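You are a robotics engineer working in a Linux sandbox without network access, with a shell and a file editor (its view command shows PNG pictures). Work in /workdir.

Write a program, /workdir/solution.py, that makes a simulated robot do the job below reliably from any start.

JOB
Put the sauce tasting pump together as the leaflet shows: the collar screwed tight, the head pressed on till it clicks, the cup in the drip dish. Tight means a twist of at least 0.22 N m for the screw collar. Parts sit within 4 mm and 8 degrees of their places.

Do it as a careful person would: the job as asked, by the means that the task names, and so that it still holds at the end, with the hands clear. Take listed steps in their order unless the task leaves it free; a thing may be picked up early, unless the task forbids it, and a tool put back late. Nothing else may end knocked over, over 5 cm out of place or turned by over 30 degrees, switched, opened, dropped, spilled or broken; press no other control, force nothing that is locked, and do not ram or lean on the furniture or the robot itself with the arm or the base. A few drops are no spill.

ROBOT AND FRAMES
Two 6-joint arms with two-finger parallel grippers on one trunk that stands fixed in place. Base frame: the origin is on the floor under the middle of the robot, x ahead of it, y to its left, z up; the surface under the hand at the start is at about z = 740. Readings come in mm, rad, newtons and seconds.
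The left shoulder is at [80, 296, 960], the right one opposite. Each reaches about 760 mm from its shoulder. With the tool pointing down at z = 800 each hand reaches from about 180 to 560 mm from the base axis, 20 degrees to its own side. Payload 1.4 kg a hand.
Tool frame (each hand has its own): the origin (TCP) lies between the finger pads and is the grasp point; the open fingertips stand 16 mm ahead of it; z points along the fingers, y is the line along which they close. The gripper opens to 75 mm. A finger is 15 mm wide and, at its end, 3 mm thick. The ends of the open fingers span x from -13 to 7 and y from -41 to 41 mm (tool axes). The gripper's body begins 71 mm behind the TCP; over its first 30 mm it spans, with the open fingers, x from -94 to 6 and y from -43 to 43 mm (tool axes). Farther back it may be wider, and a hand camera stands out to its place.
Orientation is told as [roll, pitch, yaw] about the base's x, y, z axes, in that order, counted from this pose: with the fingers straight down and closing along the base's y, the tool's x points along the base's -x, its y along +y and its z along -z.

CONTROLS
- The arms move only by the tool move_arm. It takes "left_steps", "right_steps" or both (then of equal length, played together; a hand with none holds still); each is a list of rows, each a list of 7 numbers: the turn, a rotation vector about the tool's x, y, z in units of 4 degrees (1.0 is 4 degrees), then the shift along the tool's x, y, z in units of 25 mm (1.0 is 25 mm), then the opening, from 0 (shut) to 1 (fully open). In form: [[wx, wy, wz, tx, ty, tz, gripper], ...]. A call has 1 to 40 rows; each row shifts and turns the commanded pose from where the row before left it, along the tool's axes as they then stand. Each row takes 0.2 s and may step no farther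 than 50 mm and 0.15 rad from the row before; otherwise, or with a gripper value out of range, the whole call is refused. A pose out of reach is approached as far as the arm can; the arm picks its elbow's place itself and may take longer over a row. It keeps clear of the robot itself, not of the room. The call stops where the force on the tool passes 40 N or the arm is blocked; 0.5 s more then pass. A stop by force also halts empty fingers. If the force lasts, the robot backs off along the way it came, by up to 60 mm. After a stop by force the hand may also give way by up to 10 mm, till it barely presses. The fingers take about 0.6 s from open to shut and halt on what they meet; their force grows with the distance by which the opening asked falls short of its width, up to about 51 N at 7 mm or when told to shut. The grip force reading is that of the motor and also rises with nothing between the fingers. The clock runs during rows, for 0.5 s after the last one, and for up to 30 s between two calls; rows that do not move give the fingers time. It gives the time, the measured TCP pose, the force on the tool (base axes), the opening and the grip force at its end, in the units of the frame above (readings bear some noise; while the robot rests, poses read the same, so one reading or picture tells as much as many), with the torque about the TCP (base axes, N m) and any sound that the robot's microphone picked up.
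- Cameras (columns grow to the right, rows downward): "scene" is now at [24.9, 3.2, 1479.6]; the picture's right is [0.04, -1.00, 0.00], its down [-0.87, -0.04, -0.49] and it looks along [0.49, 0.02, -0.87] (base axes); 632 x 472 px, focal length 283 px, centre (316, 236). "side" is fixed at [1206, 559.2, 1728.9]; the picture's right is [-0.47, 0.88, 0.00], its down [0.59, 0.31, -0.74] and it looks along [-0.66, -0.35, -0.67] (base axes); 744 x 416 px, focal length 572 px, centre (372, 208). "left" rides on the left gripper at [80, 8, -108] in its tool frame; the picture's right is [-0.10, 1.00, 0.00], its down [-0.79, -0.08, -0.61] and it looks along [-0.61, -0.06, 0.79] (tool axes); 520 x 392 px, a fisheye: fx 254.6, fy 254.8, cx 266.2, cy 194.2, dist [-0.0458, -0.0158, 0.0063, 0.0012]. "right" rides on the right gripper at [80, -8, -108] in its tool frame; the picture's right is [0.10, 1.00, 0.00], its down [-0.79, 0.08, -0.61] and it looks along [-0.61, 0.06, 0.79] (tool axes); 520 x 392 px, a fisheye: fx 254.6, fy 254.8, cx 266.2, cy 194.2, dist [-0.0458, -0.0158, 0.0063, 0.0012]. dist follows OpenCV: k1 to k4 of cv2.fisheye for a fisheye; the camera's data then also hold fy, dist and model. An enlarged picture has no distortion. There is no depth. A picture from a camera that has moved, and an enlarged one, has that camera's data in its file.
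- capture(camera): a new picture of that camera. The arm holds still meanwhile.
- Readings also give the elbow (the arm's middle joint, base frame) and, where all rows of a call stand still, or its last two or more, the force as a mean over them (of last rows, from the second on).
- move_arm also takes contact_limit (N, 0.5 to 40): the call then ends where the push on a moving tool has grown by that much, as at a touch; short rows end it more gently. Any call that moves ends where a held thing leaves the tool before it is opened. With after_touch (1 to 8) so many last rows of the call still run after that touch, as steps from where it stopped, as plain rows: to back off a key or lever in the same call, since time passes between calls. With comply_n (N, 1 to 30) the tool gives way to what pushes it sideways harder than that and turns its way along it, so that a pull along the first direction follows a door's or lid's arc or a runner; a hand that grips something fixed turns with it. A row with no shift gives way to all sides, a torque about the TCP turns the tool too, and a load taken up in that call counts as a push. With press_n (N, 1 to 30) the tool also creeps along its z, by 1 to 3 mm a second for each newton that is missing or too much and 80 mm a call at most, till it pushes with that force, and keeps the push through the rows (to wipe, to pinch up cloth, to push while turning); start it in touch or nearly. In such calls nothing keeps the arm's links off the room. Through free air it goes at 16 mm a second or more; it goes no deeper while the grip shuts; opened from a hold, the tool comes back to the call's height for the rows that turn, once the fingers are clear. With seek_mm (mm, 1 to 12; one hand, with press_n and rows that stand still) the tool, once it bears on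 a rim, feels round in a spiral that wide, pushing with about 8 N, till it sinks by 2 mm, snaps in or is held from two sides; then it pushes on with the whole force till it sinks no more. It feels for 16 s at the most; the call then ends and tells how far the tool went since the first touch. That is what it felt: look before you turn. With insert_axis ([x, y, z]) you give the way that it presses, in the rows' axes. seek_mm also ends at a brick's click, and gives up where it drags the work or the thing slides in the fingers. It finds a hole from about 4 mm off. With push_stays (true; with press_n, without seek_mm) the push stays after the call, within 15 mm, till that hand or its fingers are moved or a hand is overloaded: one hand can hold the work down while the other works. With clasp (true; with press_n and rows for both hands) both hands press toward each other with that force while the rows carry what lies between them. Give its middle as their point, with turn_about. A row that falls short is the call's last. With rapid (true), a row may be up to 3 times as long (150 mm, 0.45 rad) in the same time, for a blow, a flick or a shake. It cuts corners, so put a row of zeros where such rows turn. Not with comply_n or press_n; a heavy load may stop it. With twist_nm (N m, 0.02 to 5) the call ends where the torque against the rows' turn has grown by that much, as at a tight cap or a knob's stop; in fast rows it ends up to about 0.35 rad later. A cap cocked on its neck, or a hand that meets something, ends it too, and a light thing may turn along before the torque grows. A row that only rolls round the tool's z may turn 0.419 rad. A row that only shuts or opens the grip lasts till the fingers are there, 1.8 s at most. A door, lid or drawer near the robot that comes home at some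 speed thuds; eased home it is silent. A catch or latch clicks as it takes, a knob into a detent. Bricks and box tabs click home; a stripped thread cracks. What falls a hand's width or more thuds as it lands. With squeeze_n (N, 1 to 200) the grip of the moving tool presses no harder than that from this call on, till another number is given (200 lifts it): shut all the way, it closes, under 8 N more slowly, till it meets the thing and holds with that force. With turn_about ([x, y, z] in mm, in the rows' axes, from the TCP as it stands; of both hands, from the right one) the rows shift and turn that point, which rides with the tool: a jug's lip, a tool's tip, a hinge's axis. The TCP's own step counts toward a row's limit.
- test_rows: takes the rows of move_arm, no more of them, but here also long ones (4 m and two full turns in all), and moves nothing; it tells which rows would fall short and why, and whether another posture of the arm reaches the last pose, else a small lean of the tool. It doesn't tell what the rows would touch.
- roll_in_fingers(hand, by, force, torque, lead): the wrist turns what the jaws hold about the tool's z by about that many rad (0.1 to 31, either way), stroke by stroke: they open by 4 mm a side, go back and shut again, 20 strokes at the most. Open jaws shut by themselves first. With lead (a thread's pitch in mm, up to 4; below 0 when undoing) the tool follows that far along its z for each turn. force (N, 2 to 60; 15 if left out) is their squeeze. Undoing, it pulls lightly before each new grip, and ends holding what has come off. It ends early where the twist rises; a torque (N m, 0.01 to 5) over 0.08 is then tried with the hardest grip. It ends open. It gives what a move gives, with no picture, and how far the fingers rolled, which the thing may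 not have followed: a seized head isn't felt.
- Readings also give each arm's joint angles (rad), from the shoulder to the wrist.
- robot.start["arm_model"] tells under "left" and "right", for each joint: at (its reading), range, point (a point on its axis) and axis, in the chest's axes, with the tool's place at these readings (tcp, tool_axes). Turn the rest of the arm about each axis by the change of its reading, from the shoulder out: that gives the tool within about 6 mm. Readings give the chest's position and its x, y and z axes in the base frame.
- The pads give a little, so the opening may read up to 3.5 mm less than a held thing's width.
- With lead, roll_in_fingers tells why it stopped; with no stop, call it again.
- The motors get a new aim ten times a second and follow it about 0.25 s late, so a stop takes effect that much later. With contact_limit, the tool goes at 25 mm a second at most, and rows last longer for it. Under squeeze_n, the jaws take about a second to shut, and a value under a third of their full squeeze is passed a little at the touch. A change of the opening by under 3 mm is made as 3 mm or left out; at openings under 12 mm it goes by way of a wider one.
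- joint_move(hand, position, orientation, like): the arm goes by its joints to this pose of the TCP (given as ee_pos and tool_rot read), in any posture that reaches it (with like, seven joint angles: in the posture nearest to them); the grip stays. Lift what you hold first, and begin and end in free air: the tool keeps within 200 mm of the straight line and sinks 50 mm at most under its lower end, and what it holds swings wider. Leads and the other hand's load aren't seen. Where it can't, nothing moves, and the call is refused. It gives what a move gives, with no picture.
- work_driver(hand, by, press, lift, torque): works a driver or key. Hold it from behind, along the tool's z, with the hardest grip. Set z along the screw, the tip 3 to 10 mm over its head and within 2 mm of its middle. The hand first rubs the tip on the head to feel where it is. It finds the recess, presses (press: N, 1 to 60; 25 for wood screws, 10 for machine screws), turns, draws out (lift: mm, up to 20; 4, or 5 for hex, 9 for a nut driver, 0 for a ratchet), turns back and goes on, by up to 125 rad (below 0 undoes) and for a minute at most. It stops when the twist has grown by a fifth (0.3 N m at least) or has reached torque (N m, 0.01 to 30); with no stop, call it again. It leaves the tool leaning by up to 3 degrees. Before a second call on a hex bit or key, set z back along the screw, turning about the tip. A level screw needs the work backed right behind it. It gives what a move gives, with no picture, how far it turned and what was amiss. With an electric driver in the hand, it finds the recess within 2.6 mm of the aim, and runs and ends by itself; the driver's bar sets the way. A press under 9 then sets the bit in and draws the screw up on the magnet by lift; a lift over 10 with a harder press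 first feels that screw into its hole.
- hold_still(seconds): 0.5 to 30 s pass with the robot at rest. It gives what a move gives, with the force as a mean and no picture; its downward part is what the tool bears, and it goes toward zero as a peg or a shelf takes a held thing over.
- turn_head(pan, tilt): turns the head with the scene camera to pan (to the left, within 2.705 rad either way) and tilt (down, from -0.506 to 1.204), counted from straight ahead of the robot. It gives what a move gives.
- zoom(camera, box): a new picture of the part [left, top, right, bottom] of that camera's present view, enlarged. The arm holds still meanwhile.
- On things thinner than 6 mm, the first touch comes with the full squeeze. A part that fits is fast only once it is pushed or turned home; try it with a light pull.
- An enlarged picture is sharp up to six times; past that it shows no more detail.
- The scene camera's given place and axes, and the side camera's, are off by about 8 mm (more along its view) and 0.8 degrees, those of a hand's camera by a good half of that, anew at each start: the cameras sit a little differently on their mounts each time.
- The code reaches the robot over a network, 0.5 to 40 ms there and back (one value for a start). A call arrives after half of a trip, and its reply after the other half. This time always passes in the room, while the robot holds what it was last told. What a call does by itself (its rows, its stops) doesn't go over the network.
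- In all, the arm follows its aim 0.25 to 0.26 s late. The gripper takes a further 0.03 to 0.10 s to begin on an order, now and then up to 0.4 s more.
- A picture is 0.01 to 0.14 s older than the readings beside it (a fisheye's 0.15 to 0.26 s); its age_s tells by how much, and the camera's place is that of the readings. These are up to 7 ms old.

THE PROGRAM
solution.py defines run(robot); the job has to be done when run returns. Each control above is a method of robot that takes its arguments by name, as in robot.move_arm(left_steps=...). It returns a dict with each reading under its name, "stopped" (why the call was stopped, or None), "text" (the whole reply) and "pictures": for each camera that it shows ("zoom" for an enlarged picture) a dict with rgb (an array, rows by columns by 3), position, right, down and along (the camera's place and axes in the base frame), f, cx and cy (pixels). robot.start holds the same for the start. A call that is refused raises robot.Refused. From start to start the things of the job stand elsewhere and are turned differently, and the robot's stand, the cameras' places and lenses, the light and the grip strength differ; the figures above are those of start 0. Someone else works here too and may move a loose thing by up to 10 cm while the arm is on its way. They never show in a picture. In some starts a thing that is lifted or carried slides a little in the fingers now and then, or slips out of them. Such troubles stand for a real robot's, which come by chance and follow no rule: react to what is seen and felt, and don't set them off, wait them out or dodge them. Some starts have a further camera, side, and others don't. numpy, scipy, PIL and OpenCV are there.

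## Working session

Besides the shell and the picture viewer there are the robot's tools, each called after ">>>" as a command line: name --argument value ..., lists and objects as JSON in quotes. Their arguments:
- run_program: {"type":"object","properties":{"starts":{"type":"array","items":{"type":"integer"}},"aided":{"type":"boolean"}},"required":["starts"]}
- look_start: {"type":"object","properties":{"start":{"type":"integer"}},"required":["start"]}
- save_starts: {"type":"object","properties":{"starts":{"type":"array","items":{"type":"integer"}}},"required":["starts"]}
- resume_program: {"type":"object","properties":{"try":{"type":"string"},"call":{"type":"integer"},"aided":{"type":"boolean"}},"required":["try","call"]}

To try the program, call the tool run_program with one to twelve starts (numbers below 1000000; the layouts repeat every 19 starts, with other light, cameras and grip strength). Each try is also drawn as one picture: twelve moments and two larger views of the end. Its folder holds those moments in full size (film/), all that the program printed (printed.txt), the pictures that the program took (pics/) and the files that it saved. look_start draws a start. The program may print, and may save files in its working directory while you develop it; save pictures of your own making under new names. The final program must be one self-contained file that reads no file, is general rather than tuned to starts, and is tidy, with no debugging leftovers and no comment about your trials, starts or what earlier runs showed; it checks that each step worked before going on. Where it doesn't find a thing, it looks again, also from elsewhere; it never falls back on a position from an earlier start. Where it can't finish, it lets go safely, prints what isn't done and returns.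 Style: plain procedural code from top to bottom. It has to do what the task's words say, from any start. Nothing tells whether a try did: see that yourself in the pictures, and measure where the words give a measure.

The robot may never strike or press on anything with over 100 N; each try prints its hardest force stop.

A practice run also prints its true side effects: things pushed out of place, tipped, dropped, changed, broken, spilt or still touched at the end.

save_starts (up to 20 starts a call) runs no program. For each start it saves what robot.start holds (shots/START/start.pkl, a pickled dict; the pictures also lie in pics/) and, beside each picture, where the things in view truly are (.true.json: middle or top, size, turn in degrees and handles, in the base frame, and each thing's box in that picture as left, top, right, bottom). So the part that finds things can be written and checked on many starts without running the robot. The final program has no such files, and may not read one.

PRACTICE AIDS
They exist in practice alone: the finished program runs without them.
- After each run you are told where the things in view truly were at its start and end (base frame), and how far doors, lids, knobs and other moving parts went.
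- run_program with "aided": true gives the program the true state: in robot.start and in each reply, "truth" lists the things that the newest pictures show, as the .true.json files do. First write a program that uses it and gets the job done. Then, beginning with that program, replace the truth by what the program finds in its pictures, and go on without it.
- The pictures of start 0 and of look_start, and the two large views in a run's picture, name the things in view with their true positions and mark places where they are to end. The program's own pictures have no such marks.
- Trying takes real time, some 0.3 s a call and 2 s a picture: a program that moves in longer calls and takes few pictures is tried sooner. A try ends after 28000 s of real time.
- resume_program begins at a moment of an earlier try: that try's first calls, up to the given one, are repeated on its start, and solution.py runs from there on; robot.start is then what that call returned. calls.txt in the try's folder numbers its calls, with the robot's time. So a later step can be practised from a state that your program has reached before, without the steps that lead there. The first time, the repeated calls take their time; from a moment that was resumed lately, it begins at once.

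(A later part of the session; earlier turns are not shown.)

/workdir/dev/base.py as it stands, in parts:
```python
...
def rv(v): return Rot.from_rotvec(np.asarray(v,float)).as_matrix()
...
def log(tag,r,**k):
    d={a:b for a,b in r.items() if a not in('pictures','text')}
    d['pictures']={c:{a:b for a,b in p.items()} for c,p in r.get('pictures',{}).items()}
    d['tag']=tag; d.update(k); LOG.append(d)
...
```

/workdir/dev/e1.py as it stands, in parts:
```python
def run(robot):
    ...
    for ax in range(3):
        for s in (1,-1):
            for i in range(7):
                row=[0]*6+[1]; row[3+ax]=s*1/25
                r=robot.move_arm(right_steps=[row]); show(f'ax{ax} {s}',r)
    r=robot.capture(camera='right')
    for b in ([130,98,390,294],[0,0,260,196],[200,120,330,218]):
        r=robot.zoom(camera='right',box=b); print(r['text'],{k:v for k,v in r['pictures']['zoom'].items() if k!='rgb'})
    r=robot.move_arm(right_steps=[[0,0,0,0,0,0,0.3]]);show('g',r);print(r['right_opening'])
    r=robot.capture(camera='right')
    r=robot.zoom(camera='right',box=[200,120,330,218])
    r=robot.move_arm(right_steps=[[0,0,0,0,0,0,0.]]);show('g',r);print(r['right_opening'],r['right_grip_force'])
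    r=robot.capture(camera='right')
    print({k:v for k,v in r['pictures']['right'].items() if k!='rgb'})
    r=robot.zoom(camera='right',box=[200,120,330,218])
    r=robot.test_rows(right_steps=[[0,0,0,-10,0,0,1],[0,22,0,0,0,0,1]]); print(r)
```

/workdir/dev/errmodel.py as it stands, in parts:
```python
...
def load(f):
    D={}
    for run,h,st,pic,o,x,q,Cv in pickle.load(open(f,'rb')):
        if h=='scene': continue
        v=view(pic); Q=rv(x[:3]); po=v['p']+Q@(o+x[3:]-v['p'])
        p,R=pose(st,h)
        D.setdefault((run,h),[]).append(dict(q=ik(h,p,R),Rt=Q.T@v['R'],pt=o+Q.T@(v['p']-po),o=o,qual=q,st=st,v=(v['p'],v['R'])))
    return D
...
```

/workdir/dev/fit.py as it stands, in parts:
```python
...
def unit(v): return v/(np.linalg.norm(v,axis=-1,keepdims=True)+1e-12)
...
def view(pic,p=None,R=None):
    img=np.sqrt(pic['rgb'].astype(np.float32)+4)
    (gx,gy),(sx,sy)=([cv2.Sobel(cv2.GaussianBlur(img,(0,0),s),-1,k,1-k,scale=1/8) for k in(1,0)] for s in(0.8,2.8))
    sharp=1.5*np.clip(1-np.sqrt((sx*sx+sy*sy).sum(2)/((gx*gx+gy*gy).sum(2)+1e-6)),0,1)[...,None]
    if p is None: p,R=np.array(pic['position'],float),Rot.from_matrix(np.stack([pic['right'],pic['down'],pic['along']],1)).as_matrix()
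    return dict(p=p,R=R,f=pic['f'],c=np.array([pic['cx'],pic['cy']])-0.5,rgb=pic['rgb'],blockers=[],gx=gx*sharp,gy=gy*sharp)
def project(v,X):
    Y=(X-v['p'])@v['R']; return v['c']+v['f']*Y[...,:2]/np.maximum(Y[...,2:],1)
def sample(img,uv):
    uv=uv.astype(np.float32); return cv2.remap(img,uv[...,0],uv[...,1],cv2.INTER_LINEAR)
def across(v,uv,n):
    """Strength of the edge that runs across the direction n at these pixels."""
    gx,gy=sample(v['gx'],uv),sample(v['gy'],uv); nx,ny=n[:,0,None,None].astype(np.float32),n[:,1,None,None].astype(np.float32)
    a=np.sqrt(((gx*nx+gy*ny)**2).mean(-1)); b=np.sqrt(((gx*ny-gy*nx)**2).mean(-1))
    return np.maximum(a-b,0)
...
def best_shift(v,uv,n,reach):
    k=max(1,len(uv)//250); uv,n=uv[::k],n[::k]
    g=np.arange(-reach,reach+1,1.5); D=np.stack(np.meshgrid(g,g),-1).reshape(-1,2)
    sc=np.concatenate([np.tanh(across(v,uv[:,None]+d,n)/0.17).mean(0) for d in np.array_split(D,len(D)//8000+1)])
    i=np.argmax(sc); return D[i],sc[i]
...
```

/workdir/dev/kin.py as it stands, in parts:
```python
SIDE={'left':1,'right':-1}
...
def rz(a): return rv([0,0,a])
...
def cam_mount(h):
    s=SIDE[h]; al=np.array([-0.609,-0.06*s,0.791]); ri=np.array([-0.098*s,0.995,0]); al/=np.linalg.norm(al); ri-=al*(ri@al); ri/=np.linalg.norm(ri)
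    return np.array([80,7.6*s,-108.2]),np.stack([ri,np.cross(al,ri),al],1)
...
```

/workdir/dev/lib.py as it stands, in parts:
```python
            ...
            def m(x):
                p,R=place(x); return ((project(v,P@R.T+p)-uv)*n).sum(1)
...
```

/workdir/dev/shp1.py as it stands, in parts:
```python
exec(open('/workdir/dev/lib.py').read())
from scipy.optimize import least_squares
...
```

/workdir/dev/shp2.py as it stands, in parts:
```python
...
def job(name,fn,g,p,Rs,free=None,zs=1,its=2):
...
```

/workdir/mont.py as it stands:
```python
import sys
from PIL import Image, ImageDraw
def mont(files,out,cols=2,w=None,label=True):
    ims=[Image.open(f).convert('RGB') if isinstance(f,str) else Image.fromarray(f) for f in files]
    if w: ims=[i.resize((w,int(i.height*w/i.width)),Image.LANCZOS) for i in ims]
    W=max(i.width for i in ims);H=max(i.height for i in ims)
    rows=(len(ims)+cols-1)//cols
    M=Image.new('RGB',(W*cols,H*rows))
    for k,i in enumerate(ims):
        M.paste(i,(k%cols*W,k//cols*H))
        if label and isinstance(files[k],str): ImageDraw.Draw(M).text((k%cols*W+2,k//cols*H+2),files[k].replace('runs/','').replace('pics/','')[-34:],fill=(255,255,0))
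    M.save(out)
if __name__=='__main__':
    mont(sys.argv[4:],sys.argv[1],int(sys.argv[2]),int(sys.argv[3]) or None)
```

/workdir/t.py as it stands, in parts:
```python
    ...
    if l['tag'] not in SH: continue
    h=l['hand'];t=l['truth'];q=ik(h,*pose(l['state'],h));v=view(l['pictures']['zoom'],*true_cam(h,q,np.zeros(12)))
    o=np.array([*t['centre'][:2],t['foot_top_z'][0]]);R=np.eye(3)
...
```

View /workdir/m.png

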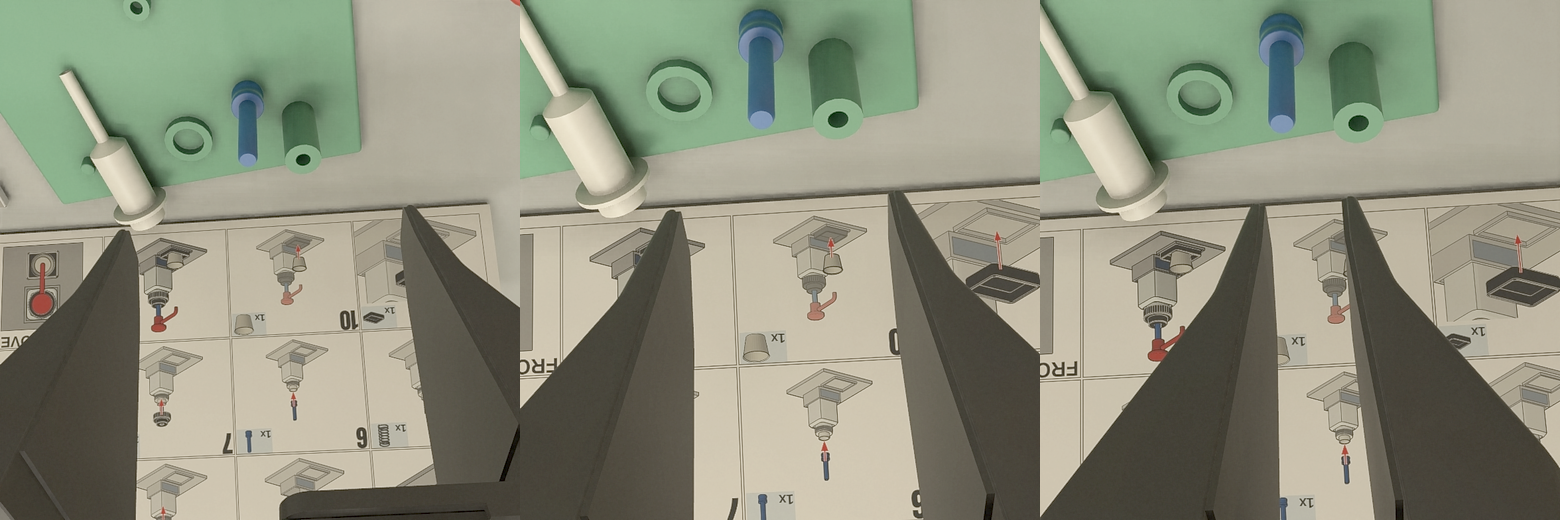

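```bash
cd /workdir; cat > dev/fing.py <<'E'
exec(open('/workdir/dev/lib.py').read())
from scipy.optimize import least_squares
ZS=[-30,-12,0,8,13,16]
def curves(g,op):
    t16,zk,tk,t30=g[:4]; w=g[4:10]; xb,xt,ztip=g[10:13]; out=[]
    def line(A,n): 
        A=np.array(A,float); return np.vstack([a+(b-a)*((np.arange(n)+.5)/n)[:,None] for a,b in zip(A,A[1:])]),np.repeat(np.diff(A,axis=0),n,0)
    for k in(1,-1):
        y=k*op/2
        out.append(line([(xb,y+k*t30,-30),(xb,y+k*tk,zk)],25)); out.append(line([(xb,y+k*tk,zk),(xt,y+k*t16,ztip)],25))
        out.append(line([(xt,y+k*t16,ztip),(xt,y,ztip)],5))
        out.append(line([(-a,y,z) for a,z in zip(w,ZS[:-1]+[ztip])]+[(xt,y,ztip)],8))
    return np.vstack([o[0] for o in out]),np.vstack([o[1] for o in out])
G0=np.array([3,-8,7,15, 46,26,15,9.5,6.5,5, 5,4.5,16]); GS=np.array([.3,4,2,3, 3,2,1.5,1.5,1.5,1.5, .5,1,.3])
obs=[];hs=[]
for s in(0,4,11,14,7,9):
    L=pickle.load(open(f'runs/008_start{s}/log.pkl','rb'))
    for h in SIDE:
        for l in L:
            if l['hand']==h: obs.append((len(hs),view(l['pictures']['zoom']),l['state'][h+'_opening']))
        hs.append(h)
MS=np.array([.008]*3+[3,3,8])
def cam(i,m):
    cp,cR=cam_mount(hs[i]); return cp+cR@m[3:],cR@rv(m[:3])
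def proj(o,g,M,d=0):
    i,v,op=o; P,T=curves(g,op); v['p'],v['R']=cam(i,M[i]); uv=project(v,P)
    return (uv,unit(project(v,P+.01*T)-uv)[:,::-1]*[-1,1]) if d else uv
M=np.zeros((len(hs),6)); g=G0.copy()
for i in range(len(hs)):
    o=[o for o in obs if o[0]==i][0]; best=[]
    for d in np.arange(-20,25,2.):
        M[i]=[0,0,0,0,0,d]; uv,n=proj(o,g,M,1); s,q=best_shift(o[1],uv,n,45); best.append((q,d,*s))
    q,d,a,b=max(best); M[i]=[0,0,0,-a*(140-d)/o[1]['f'],-b*(140-d)/o[1]['f'],d]; print(hs[i],round(q,2),M[i,3:])
for w in(8,6,4,3,2,2,1.3,1,1):
    goals=[]
    for o in obs:
        uv,n=proj(o,g,M,1); s=np.arange(-np.ceil(2.5*w)-1,np.ceil(2.5*w)+1.1,0.5)
        G=across(o[1],uv[:,None]+n[:,None]*s[:,None],n); peak=(G[:,1:-1]>=G[:,:-2])&(G[:,1:-1]>G[:,2:])
        i=np.argmax(peak*np.tanh(G[:,1:-1]/0.8)*np.exp(-s[1:-1]**2/(2*w*w)),1)+1; k=np.arange(len(uv)); a,b,c=G[k,i-1],G[k,i],G[k,i+1]
        off=s[i]+0.25*np.clip((a-c)/np.minimum(a-2*b+c,-1e-6),-1,1); goals.append((n,(uv*n).sum(1)+off,np.tanh(b/.17)*peak[k,i-1]))
    def res(z):
        g=G0+z[:13]*GS; M=z[13:].reshape(-1,6)*MS
        return np.r_[np.concatenate([((proj(o,g,M)*n).sum(1)-go)*st*.4 for o,(n,go,st) in zip(obs,goals)]),z]
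    z=np.r_[(g-G0)/GS,(M/MS).ravel()]
    for _ in range(1):
        e=res(z); J=np.stack([(res(z+1e-4*d)-e)/1e-4 for d in np.eye(len(z))],1); dz=0*z
        for _ in range(4):
            W=1/(1+((e+J@dz)/(.4*w))**2); W[-len(z):]=1; dz=-np.linalg.solve(J.T@(J*W[:,None]),J.T@(W*e))
        z+=dz
    g=G0+z[:13]*GS; M=z[13:].reshape(-1,6)*MS; print(w,round(np.median(np.abs(res(z)))/.4,2),g)
print(np.c_[np.degrees(M[:,:3]),M[:,3:]]); print(M[:,3:].mean(0))
ims=[]
for o in(obs[1],obs[20],obs[34]):
    uv=proj(o,g,M); im=cv2.resize((255*(o[1]['rgb']/255)**.6).astype('uint8'),None,fx=2,fy=2,interpolation=cv2.INTER_CUBIC)
    for u in uv: cv2.circle(im,tuple(int(round(((a+.5)*2-.5)*16)) for a in u),16,(255,0,255),-1,cv2.LINE_AA,4)
    ims.append(im[300:800,100:900])
mont(ims,'m.png',2)
E
time python3 dev/fing.py
```

```text
left 0.81 [-0.   -0.41  2.  ]
right 0.69 [-2.33  1.94  8.  ]
left 0.67 [0.39 3.88 8.  ]
right 0.67 [ 1.85 -5.92 14.  ]
left 0.53 [-5.64 -0.   12.  ]
right 0.78 [ 0.86  0.86 -6.  ]
left 0.81 [ 2.03 -0.    2.  ]
right 0.72 [-1.6  1.6  4. ]
left 0.75 [-1.6 -1.2  4. ]
right 0.71 [ 1.13 -0.38 12.  ]
left 0.65 [4.05 4.87 2.  ]
right 0.75 [-0.83  4.59 -2.  ]
8 0.31 [  2.83 -11.14   7.51  15.13  36.73  26.57  19.32  11.67   7.5    4.21   5.54   5.38  15.74]
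6 0.26 [  2.82 -11.64   7.57  15.2   37.65  26.02  19.03  12.21   7.76   4.75   5.63   5.46  15.63]
4 0.24 [  2.82 -11.59   7.59  15.26  37.93  26.05  19.03  12.27   7.74   4.93   5.64   5.49  15.69]
3 0.23 [  2.83 -11.55   7.59  15.28  38.08  26.1   19.03  12.27   7.74   4.98   5.65   5.5   15.71]
2 0.21 [  2.83 -11.53   7.6   15.3   38.31  26.16  19.02  12.27   7.73   4.99   5.65   5.52  15.71]
2 0.21 [  2.83 -11.53   7.6   15.3   38.35  26.16  19.02  12.27   7.73   4.99   5.65   5.52  15.71]
1.3 0.19 [  2.83 -11.53   7.61  15.3   38.7   26.21  19.01  12.26   7.71   4.99   5.65   5.54  15.71]
1 0.18 [  2.82 -11.52   7.61  15.31  39.06  26.22  19.01  12.25   7.71   4.97   5.65   5.55  15.71]
1 0.18 [  2.82 -11.52   7.61  15.31  39.13  26.23  19.01  12.25   7.71   4.97   5.65   5.55  15.71]
[[-0.01 -0.27  0.1   0.54 -1.11  2.76]
 [ 0.05 -0.03  0.03 -2.14  1.11  8.74]
 [-0.    0.2   0.32 -0.24  2.92  8.16]
 [ 0.57 -0.23  0.27  2.47 -4.79 14.64]
 [ 0.06 -0.03  0.11 -5.58 -0.73 12.57]
 [-0.06  0.19  0.17  0.18  0.22 -5.4 ]
 [ 0.05 -0.17  0.25  2.44 -0.55  2.61]
 [ 0.12 -0.16  0.28 -1.04  1.2   4.87]
 [ 0.02 -0.43 -0.05 -0.44 -1.57  4.51]
 [ 0.01 -0.25 -0.09  1.55 -1.44 13.54]
 [-0.06  0.05  0.13  3.78  4.03  0.86]
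 [-0.24  0.14 -0.18 -1.18  3.   -2.53]]
[0.03 0.19 5.44]
real	0m27.634s
user	0m25.866s
sys	0m2.303s
```

View /workdir/m.png

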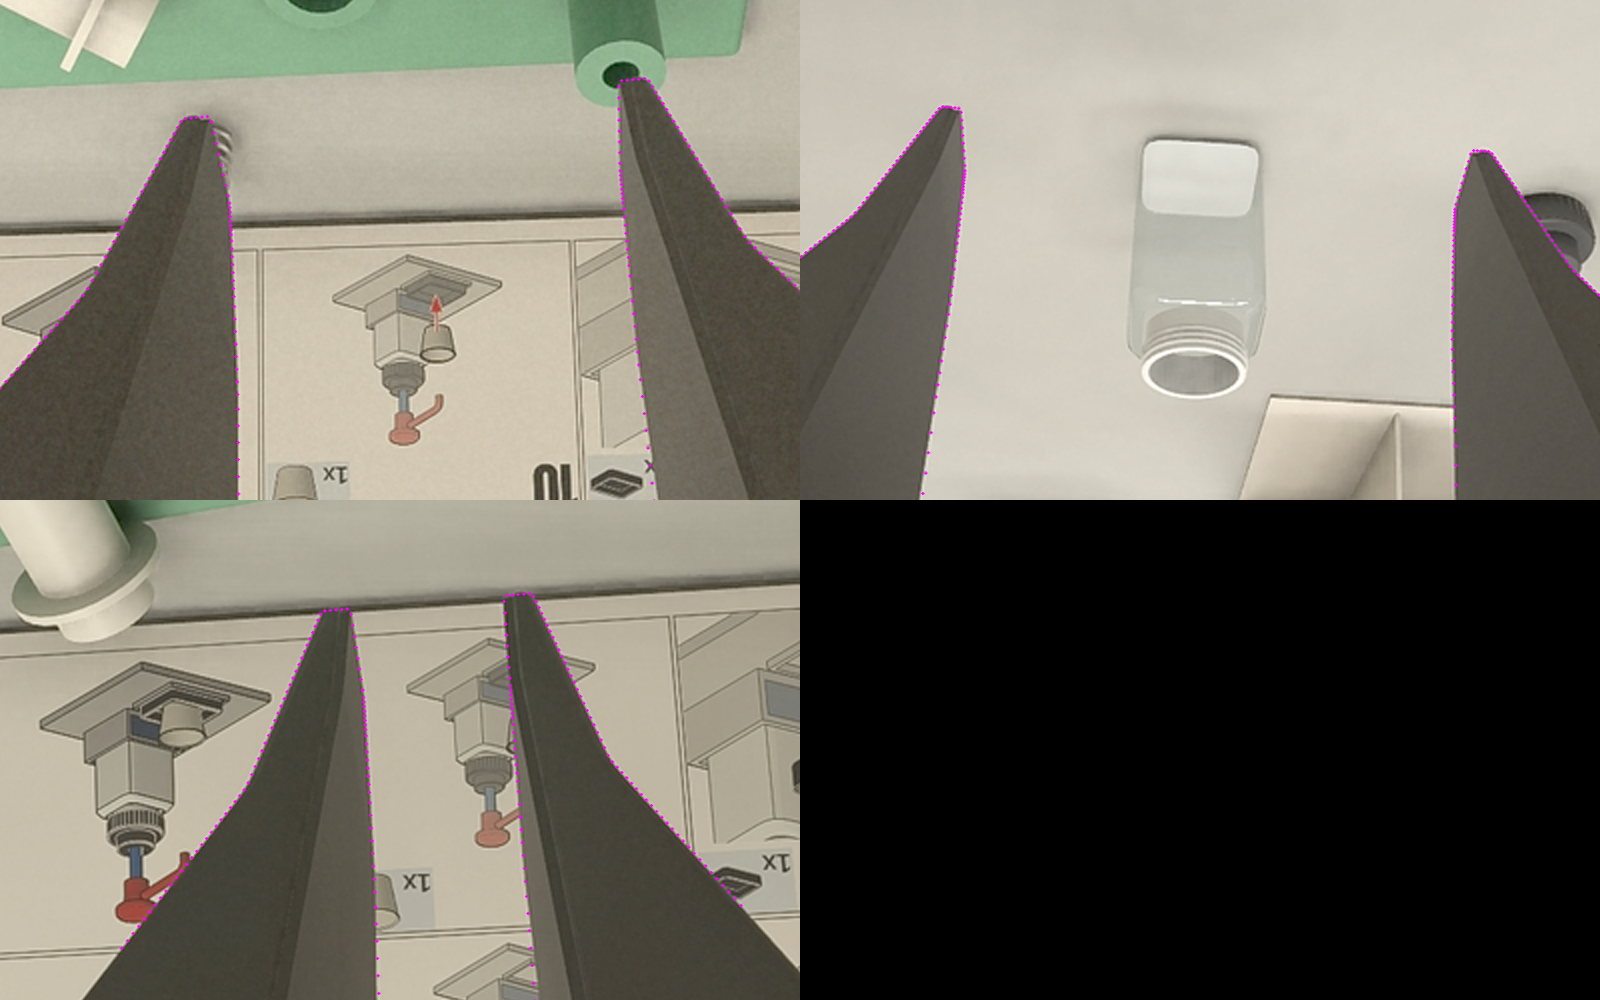

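```bash
cd /workdir; cat > t.py <<'E'
__name__='x'
exec(open('dev/shp2.py').read())
a=np.radians(-52-90); ax=np.array([np.cos(a)*np.sin(np.radians(82)),np.sin(a)*np.sin(np.radians(82)),np.cos(np.radians(82))])
R=rv(unit(np.cross([0,0,1],ax))*np.radians(82)); p=np.array([456,363,753.])-56*ax
ims=job('pump barrel',barrel,[4,45,50,13.5,94,20.5,97,13.5,10.7,112],p,[R],free=[0,1,2,3,4,6,7,8],its=3)
mont(ims,'m.png',3,520)
E
python3 t.py
python3 - <<'E'
exec(open('/workdir/dev/lib.py').read())
import json
T=json.load(open('truth19.json')); ims=[]
for s in range(19):
    st=pickle.load(open(f'shots/{s}/start.pkl','rb')); t=T[str(s)]; t=t if isinstance(t,dict) else {a['name']:a for a in t}
    if 'drying board' not in t: continue
    b=t['drying board']; v=view(st['pictures']['side']); R=rz(np.radians(b['yaw']+90))
    g=np.stack(np.meshgrid(np.arange(110,-110,-1.),np.arange(140,-140,-1.),indexing='ij'),-1); X=np.dstack([g,0*g[...,0]])@R.T+[*b['centre'][:2],748]
    ims.append(sample(v['rgb'],project(v,X)))
mont(ims[:15],'m2.png',5)
E
```

```text
pump barrel [496.85 399.72 745.38] [ 48.86 -65.56  -3.16] 0.54
pump barrel [494.08 405.47 735.66] [ 51.85 -63.33  -0.66] 0.32
pump barrel [500.59 402.64 740.29] [ 51.48 -64.01   0.06] 0.34
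0.441 [  3.95  44.39  50.57  13.34  95.54  20.5   98.16  14.06  12.68 112.  ]
0.442 [  3.95  44.61  50.8   13.31  95.31  20.5   98.05  14.09  12.69 112.  ]
0.443 [  3.95  44.67  50.86  13.3   95.25  20.5   98.06  14.06  12.67 112.  ]
    [497.66 400.19 745.14] [ 48.68 -65.6   -3.3 ]
    [495.27 406.13 735.61] [ 51.87 -63.48  -0.73]
    [500.81 403.48 740.32] [ 51.12 -64.47  -0.43]
```

View /workdir/m.png

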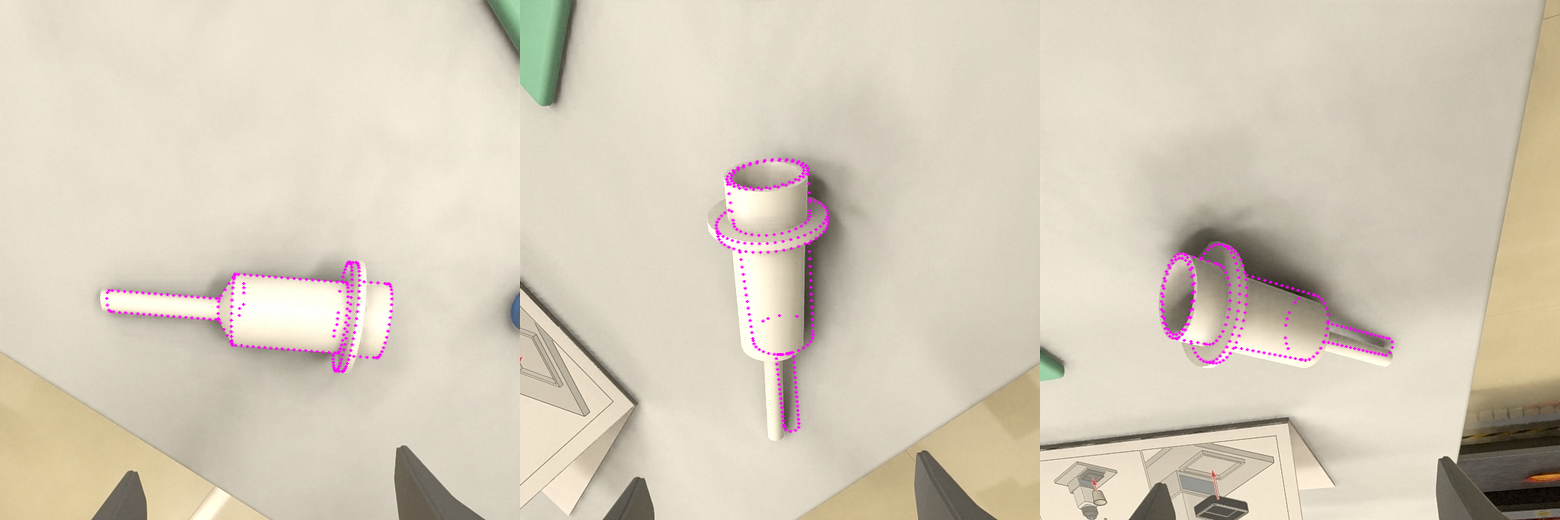

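View /workdir/m2.png

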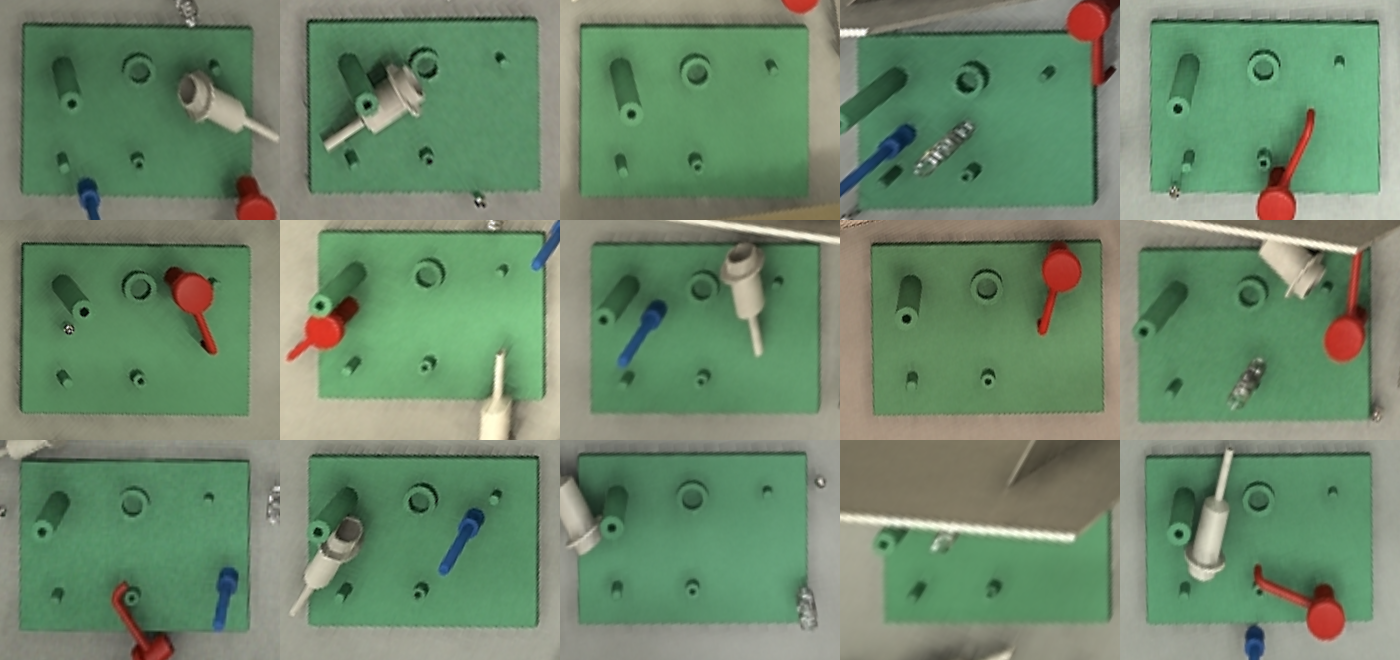

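```bash
cd /workdir; python3 - <<'E'
exec(open('/workdir/dev/lib.py').read())
ims=[]
for s in (0,2,3,4,5,6,8,10,13,16,17,18):
    st=pickle.load(open(f'shots/{s}/start.pkl','rb')); v=view(st['pictures']['scene']); im=v['rgb'].copy()
    for y,col in((-700,(255,0,0)),(-600,(255,255,0)),(600,(255,255,0))):
        for z in (740,0):
            if z==0 and y!=-700: continue
            u=project(v,np.array([[0,y,z],[1500,y,z]],float)).astype(int); cv2.line(im,tuple(u[0]),tuple(u[1]),col if z else (0,255,255),1)
    for x in(200,700,900):
        u=project(v,np.array([[x,-700,740],[x,600,740]],float)).astype(int); cv2.line(im,tuple(u[0]),tuple(u[1]),(0,255,0),1)
    ims.append(im[:400])
mont(ims,'m.png',3,560)
E
```

```text
(no output)
```

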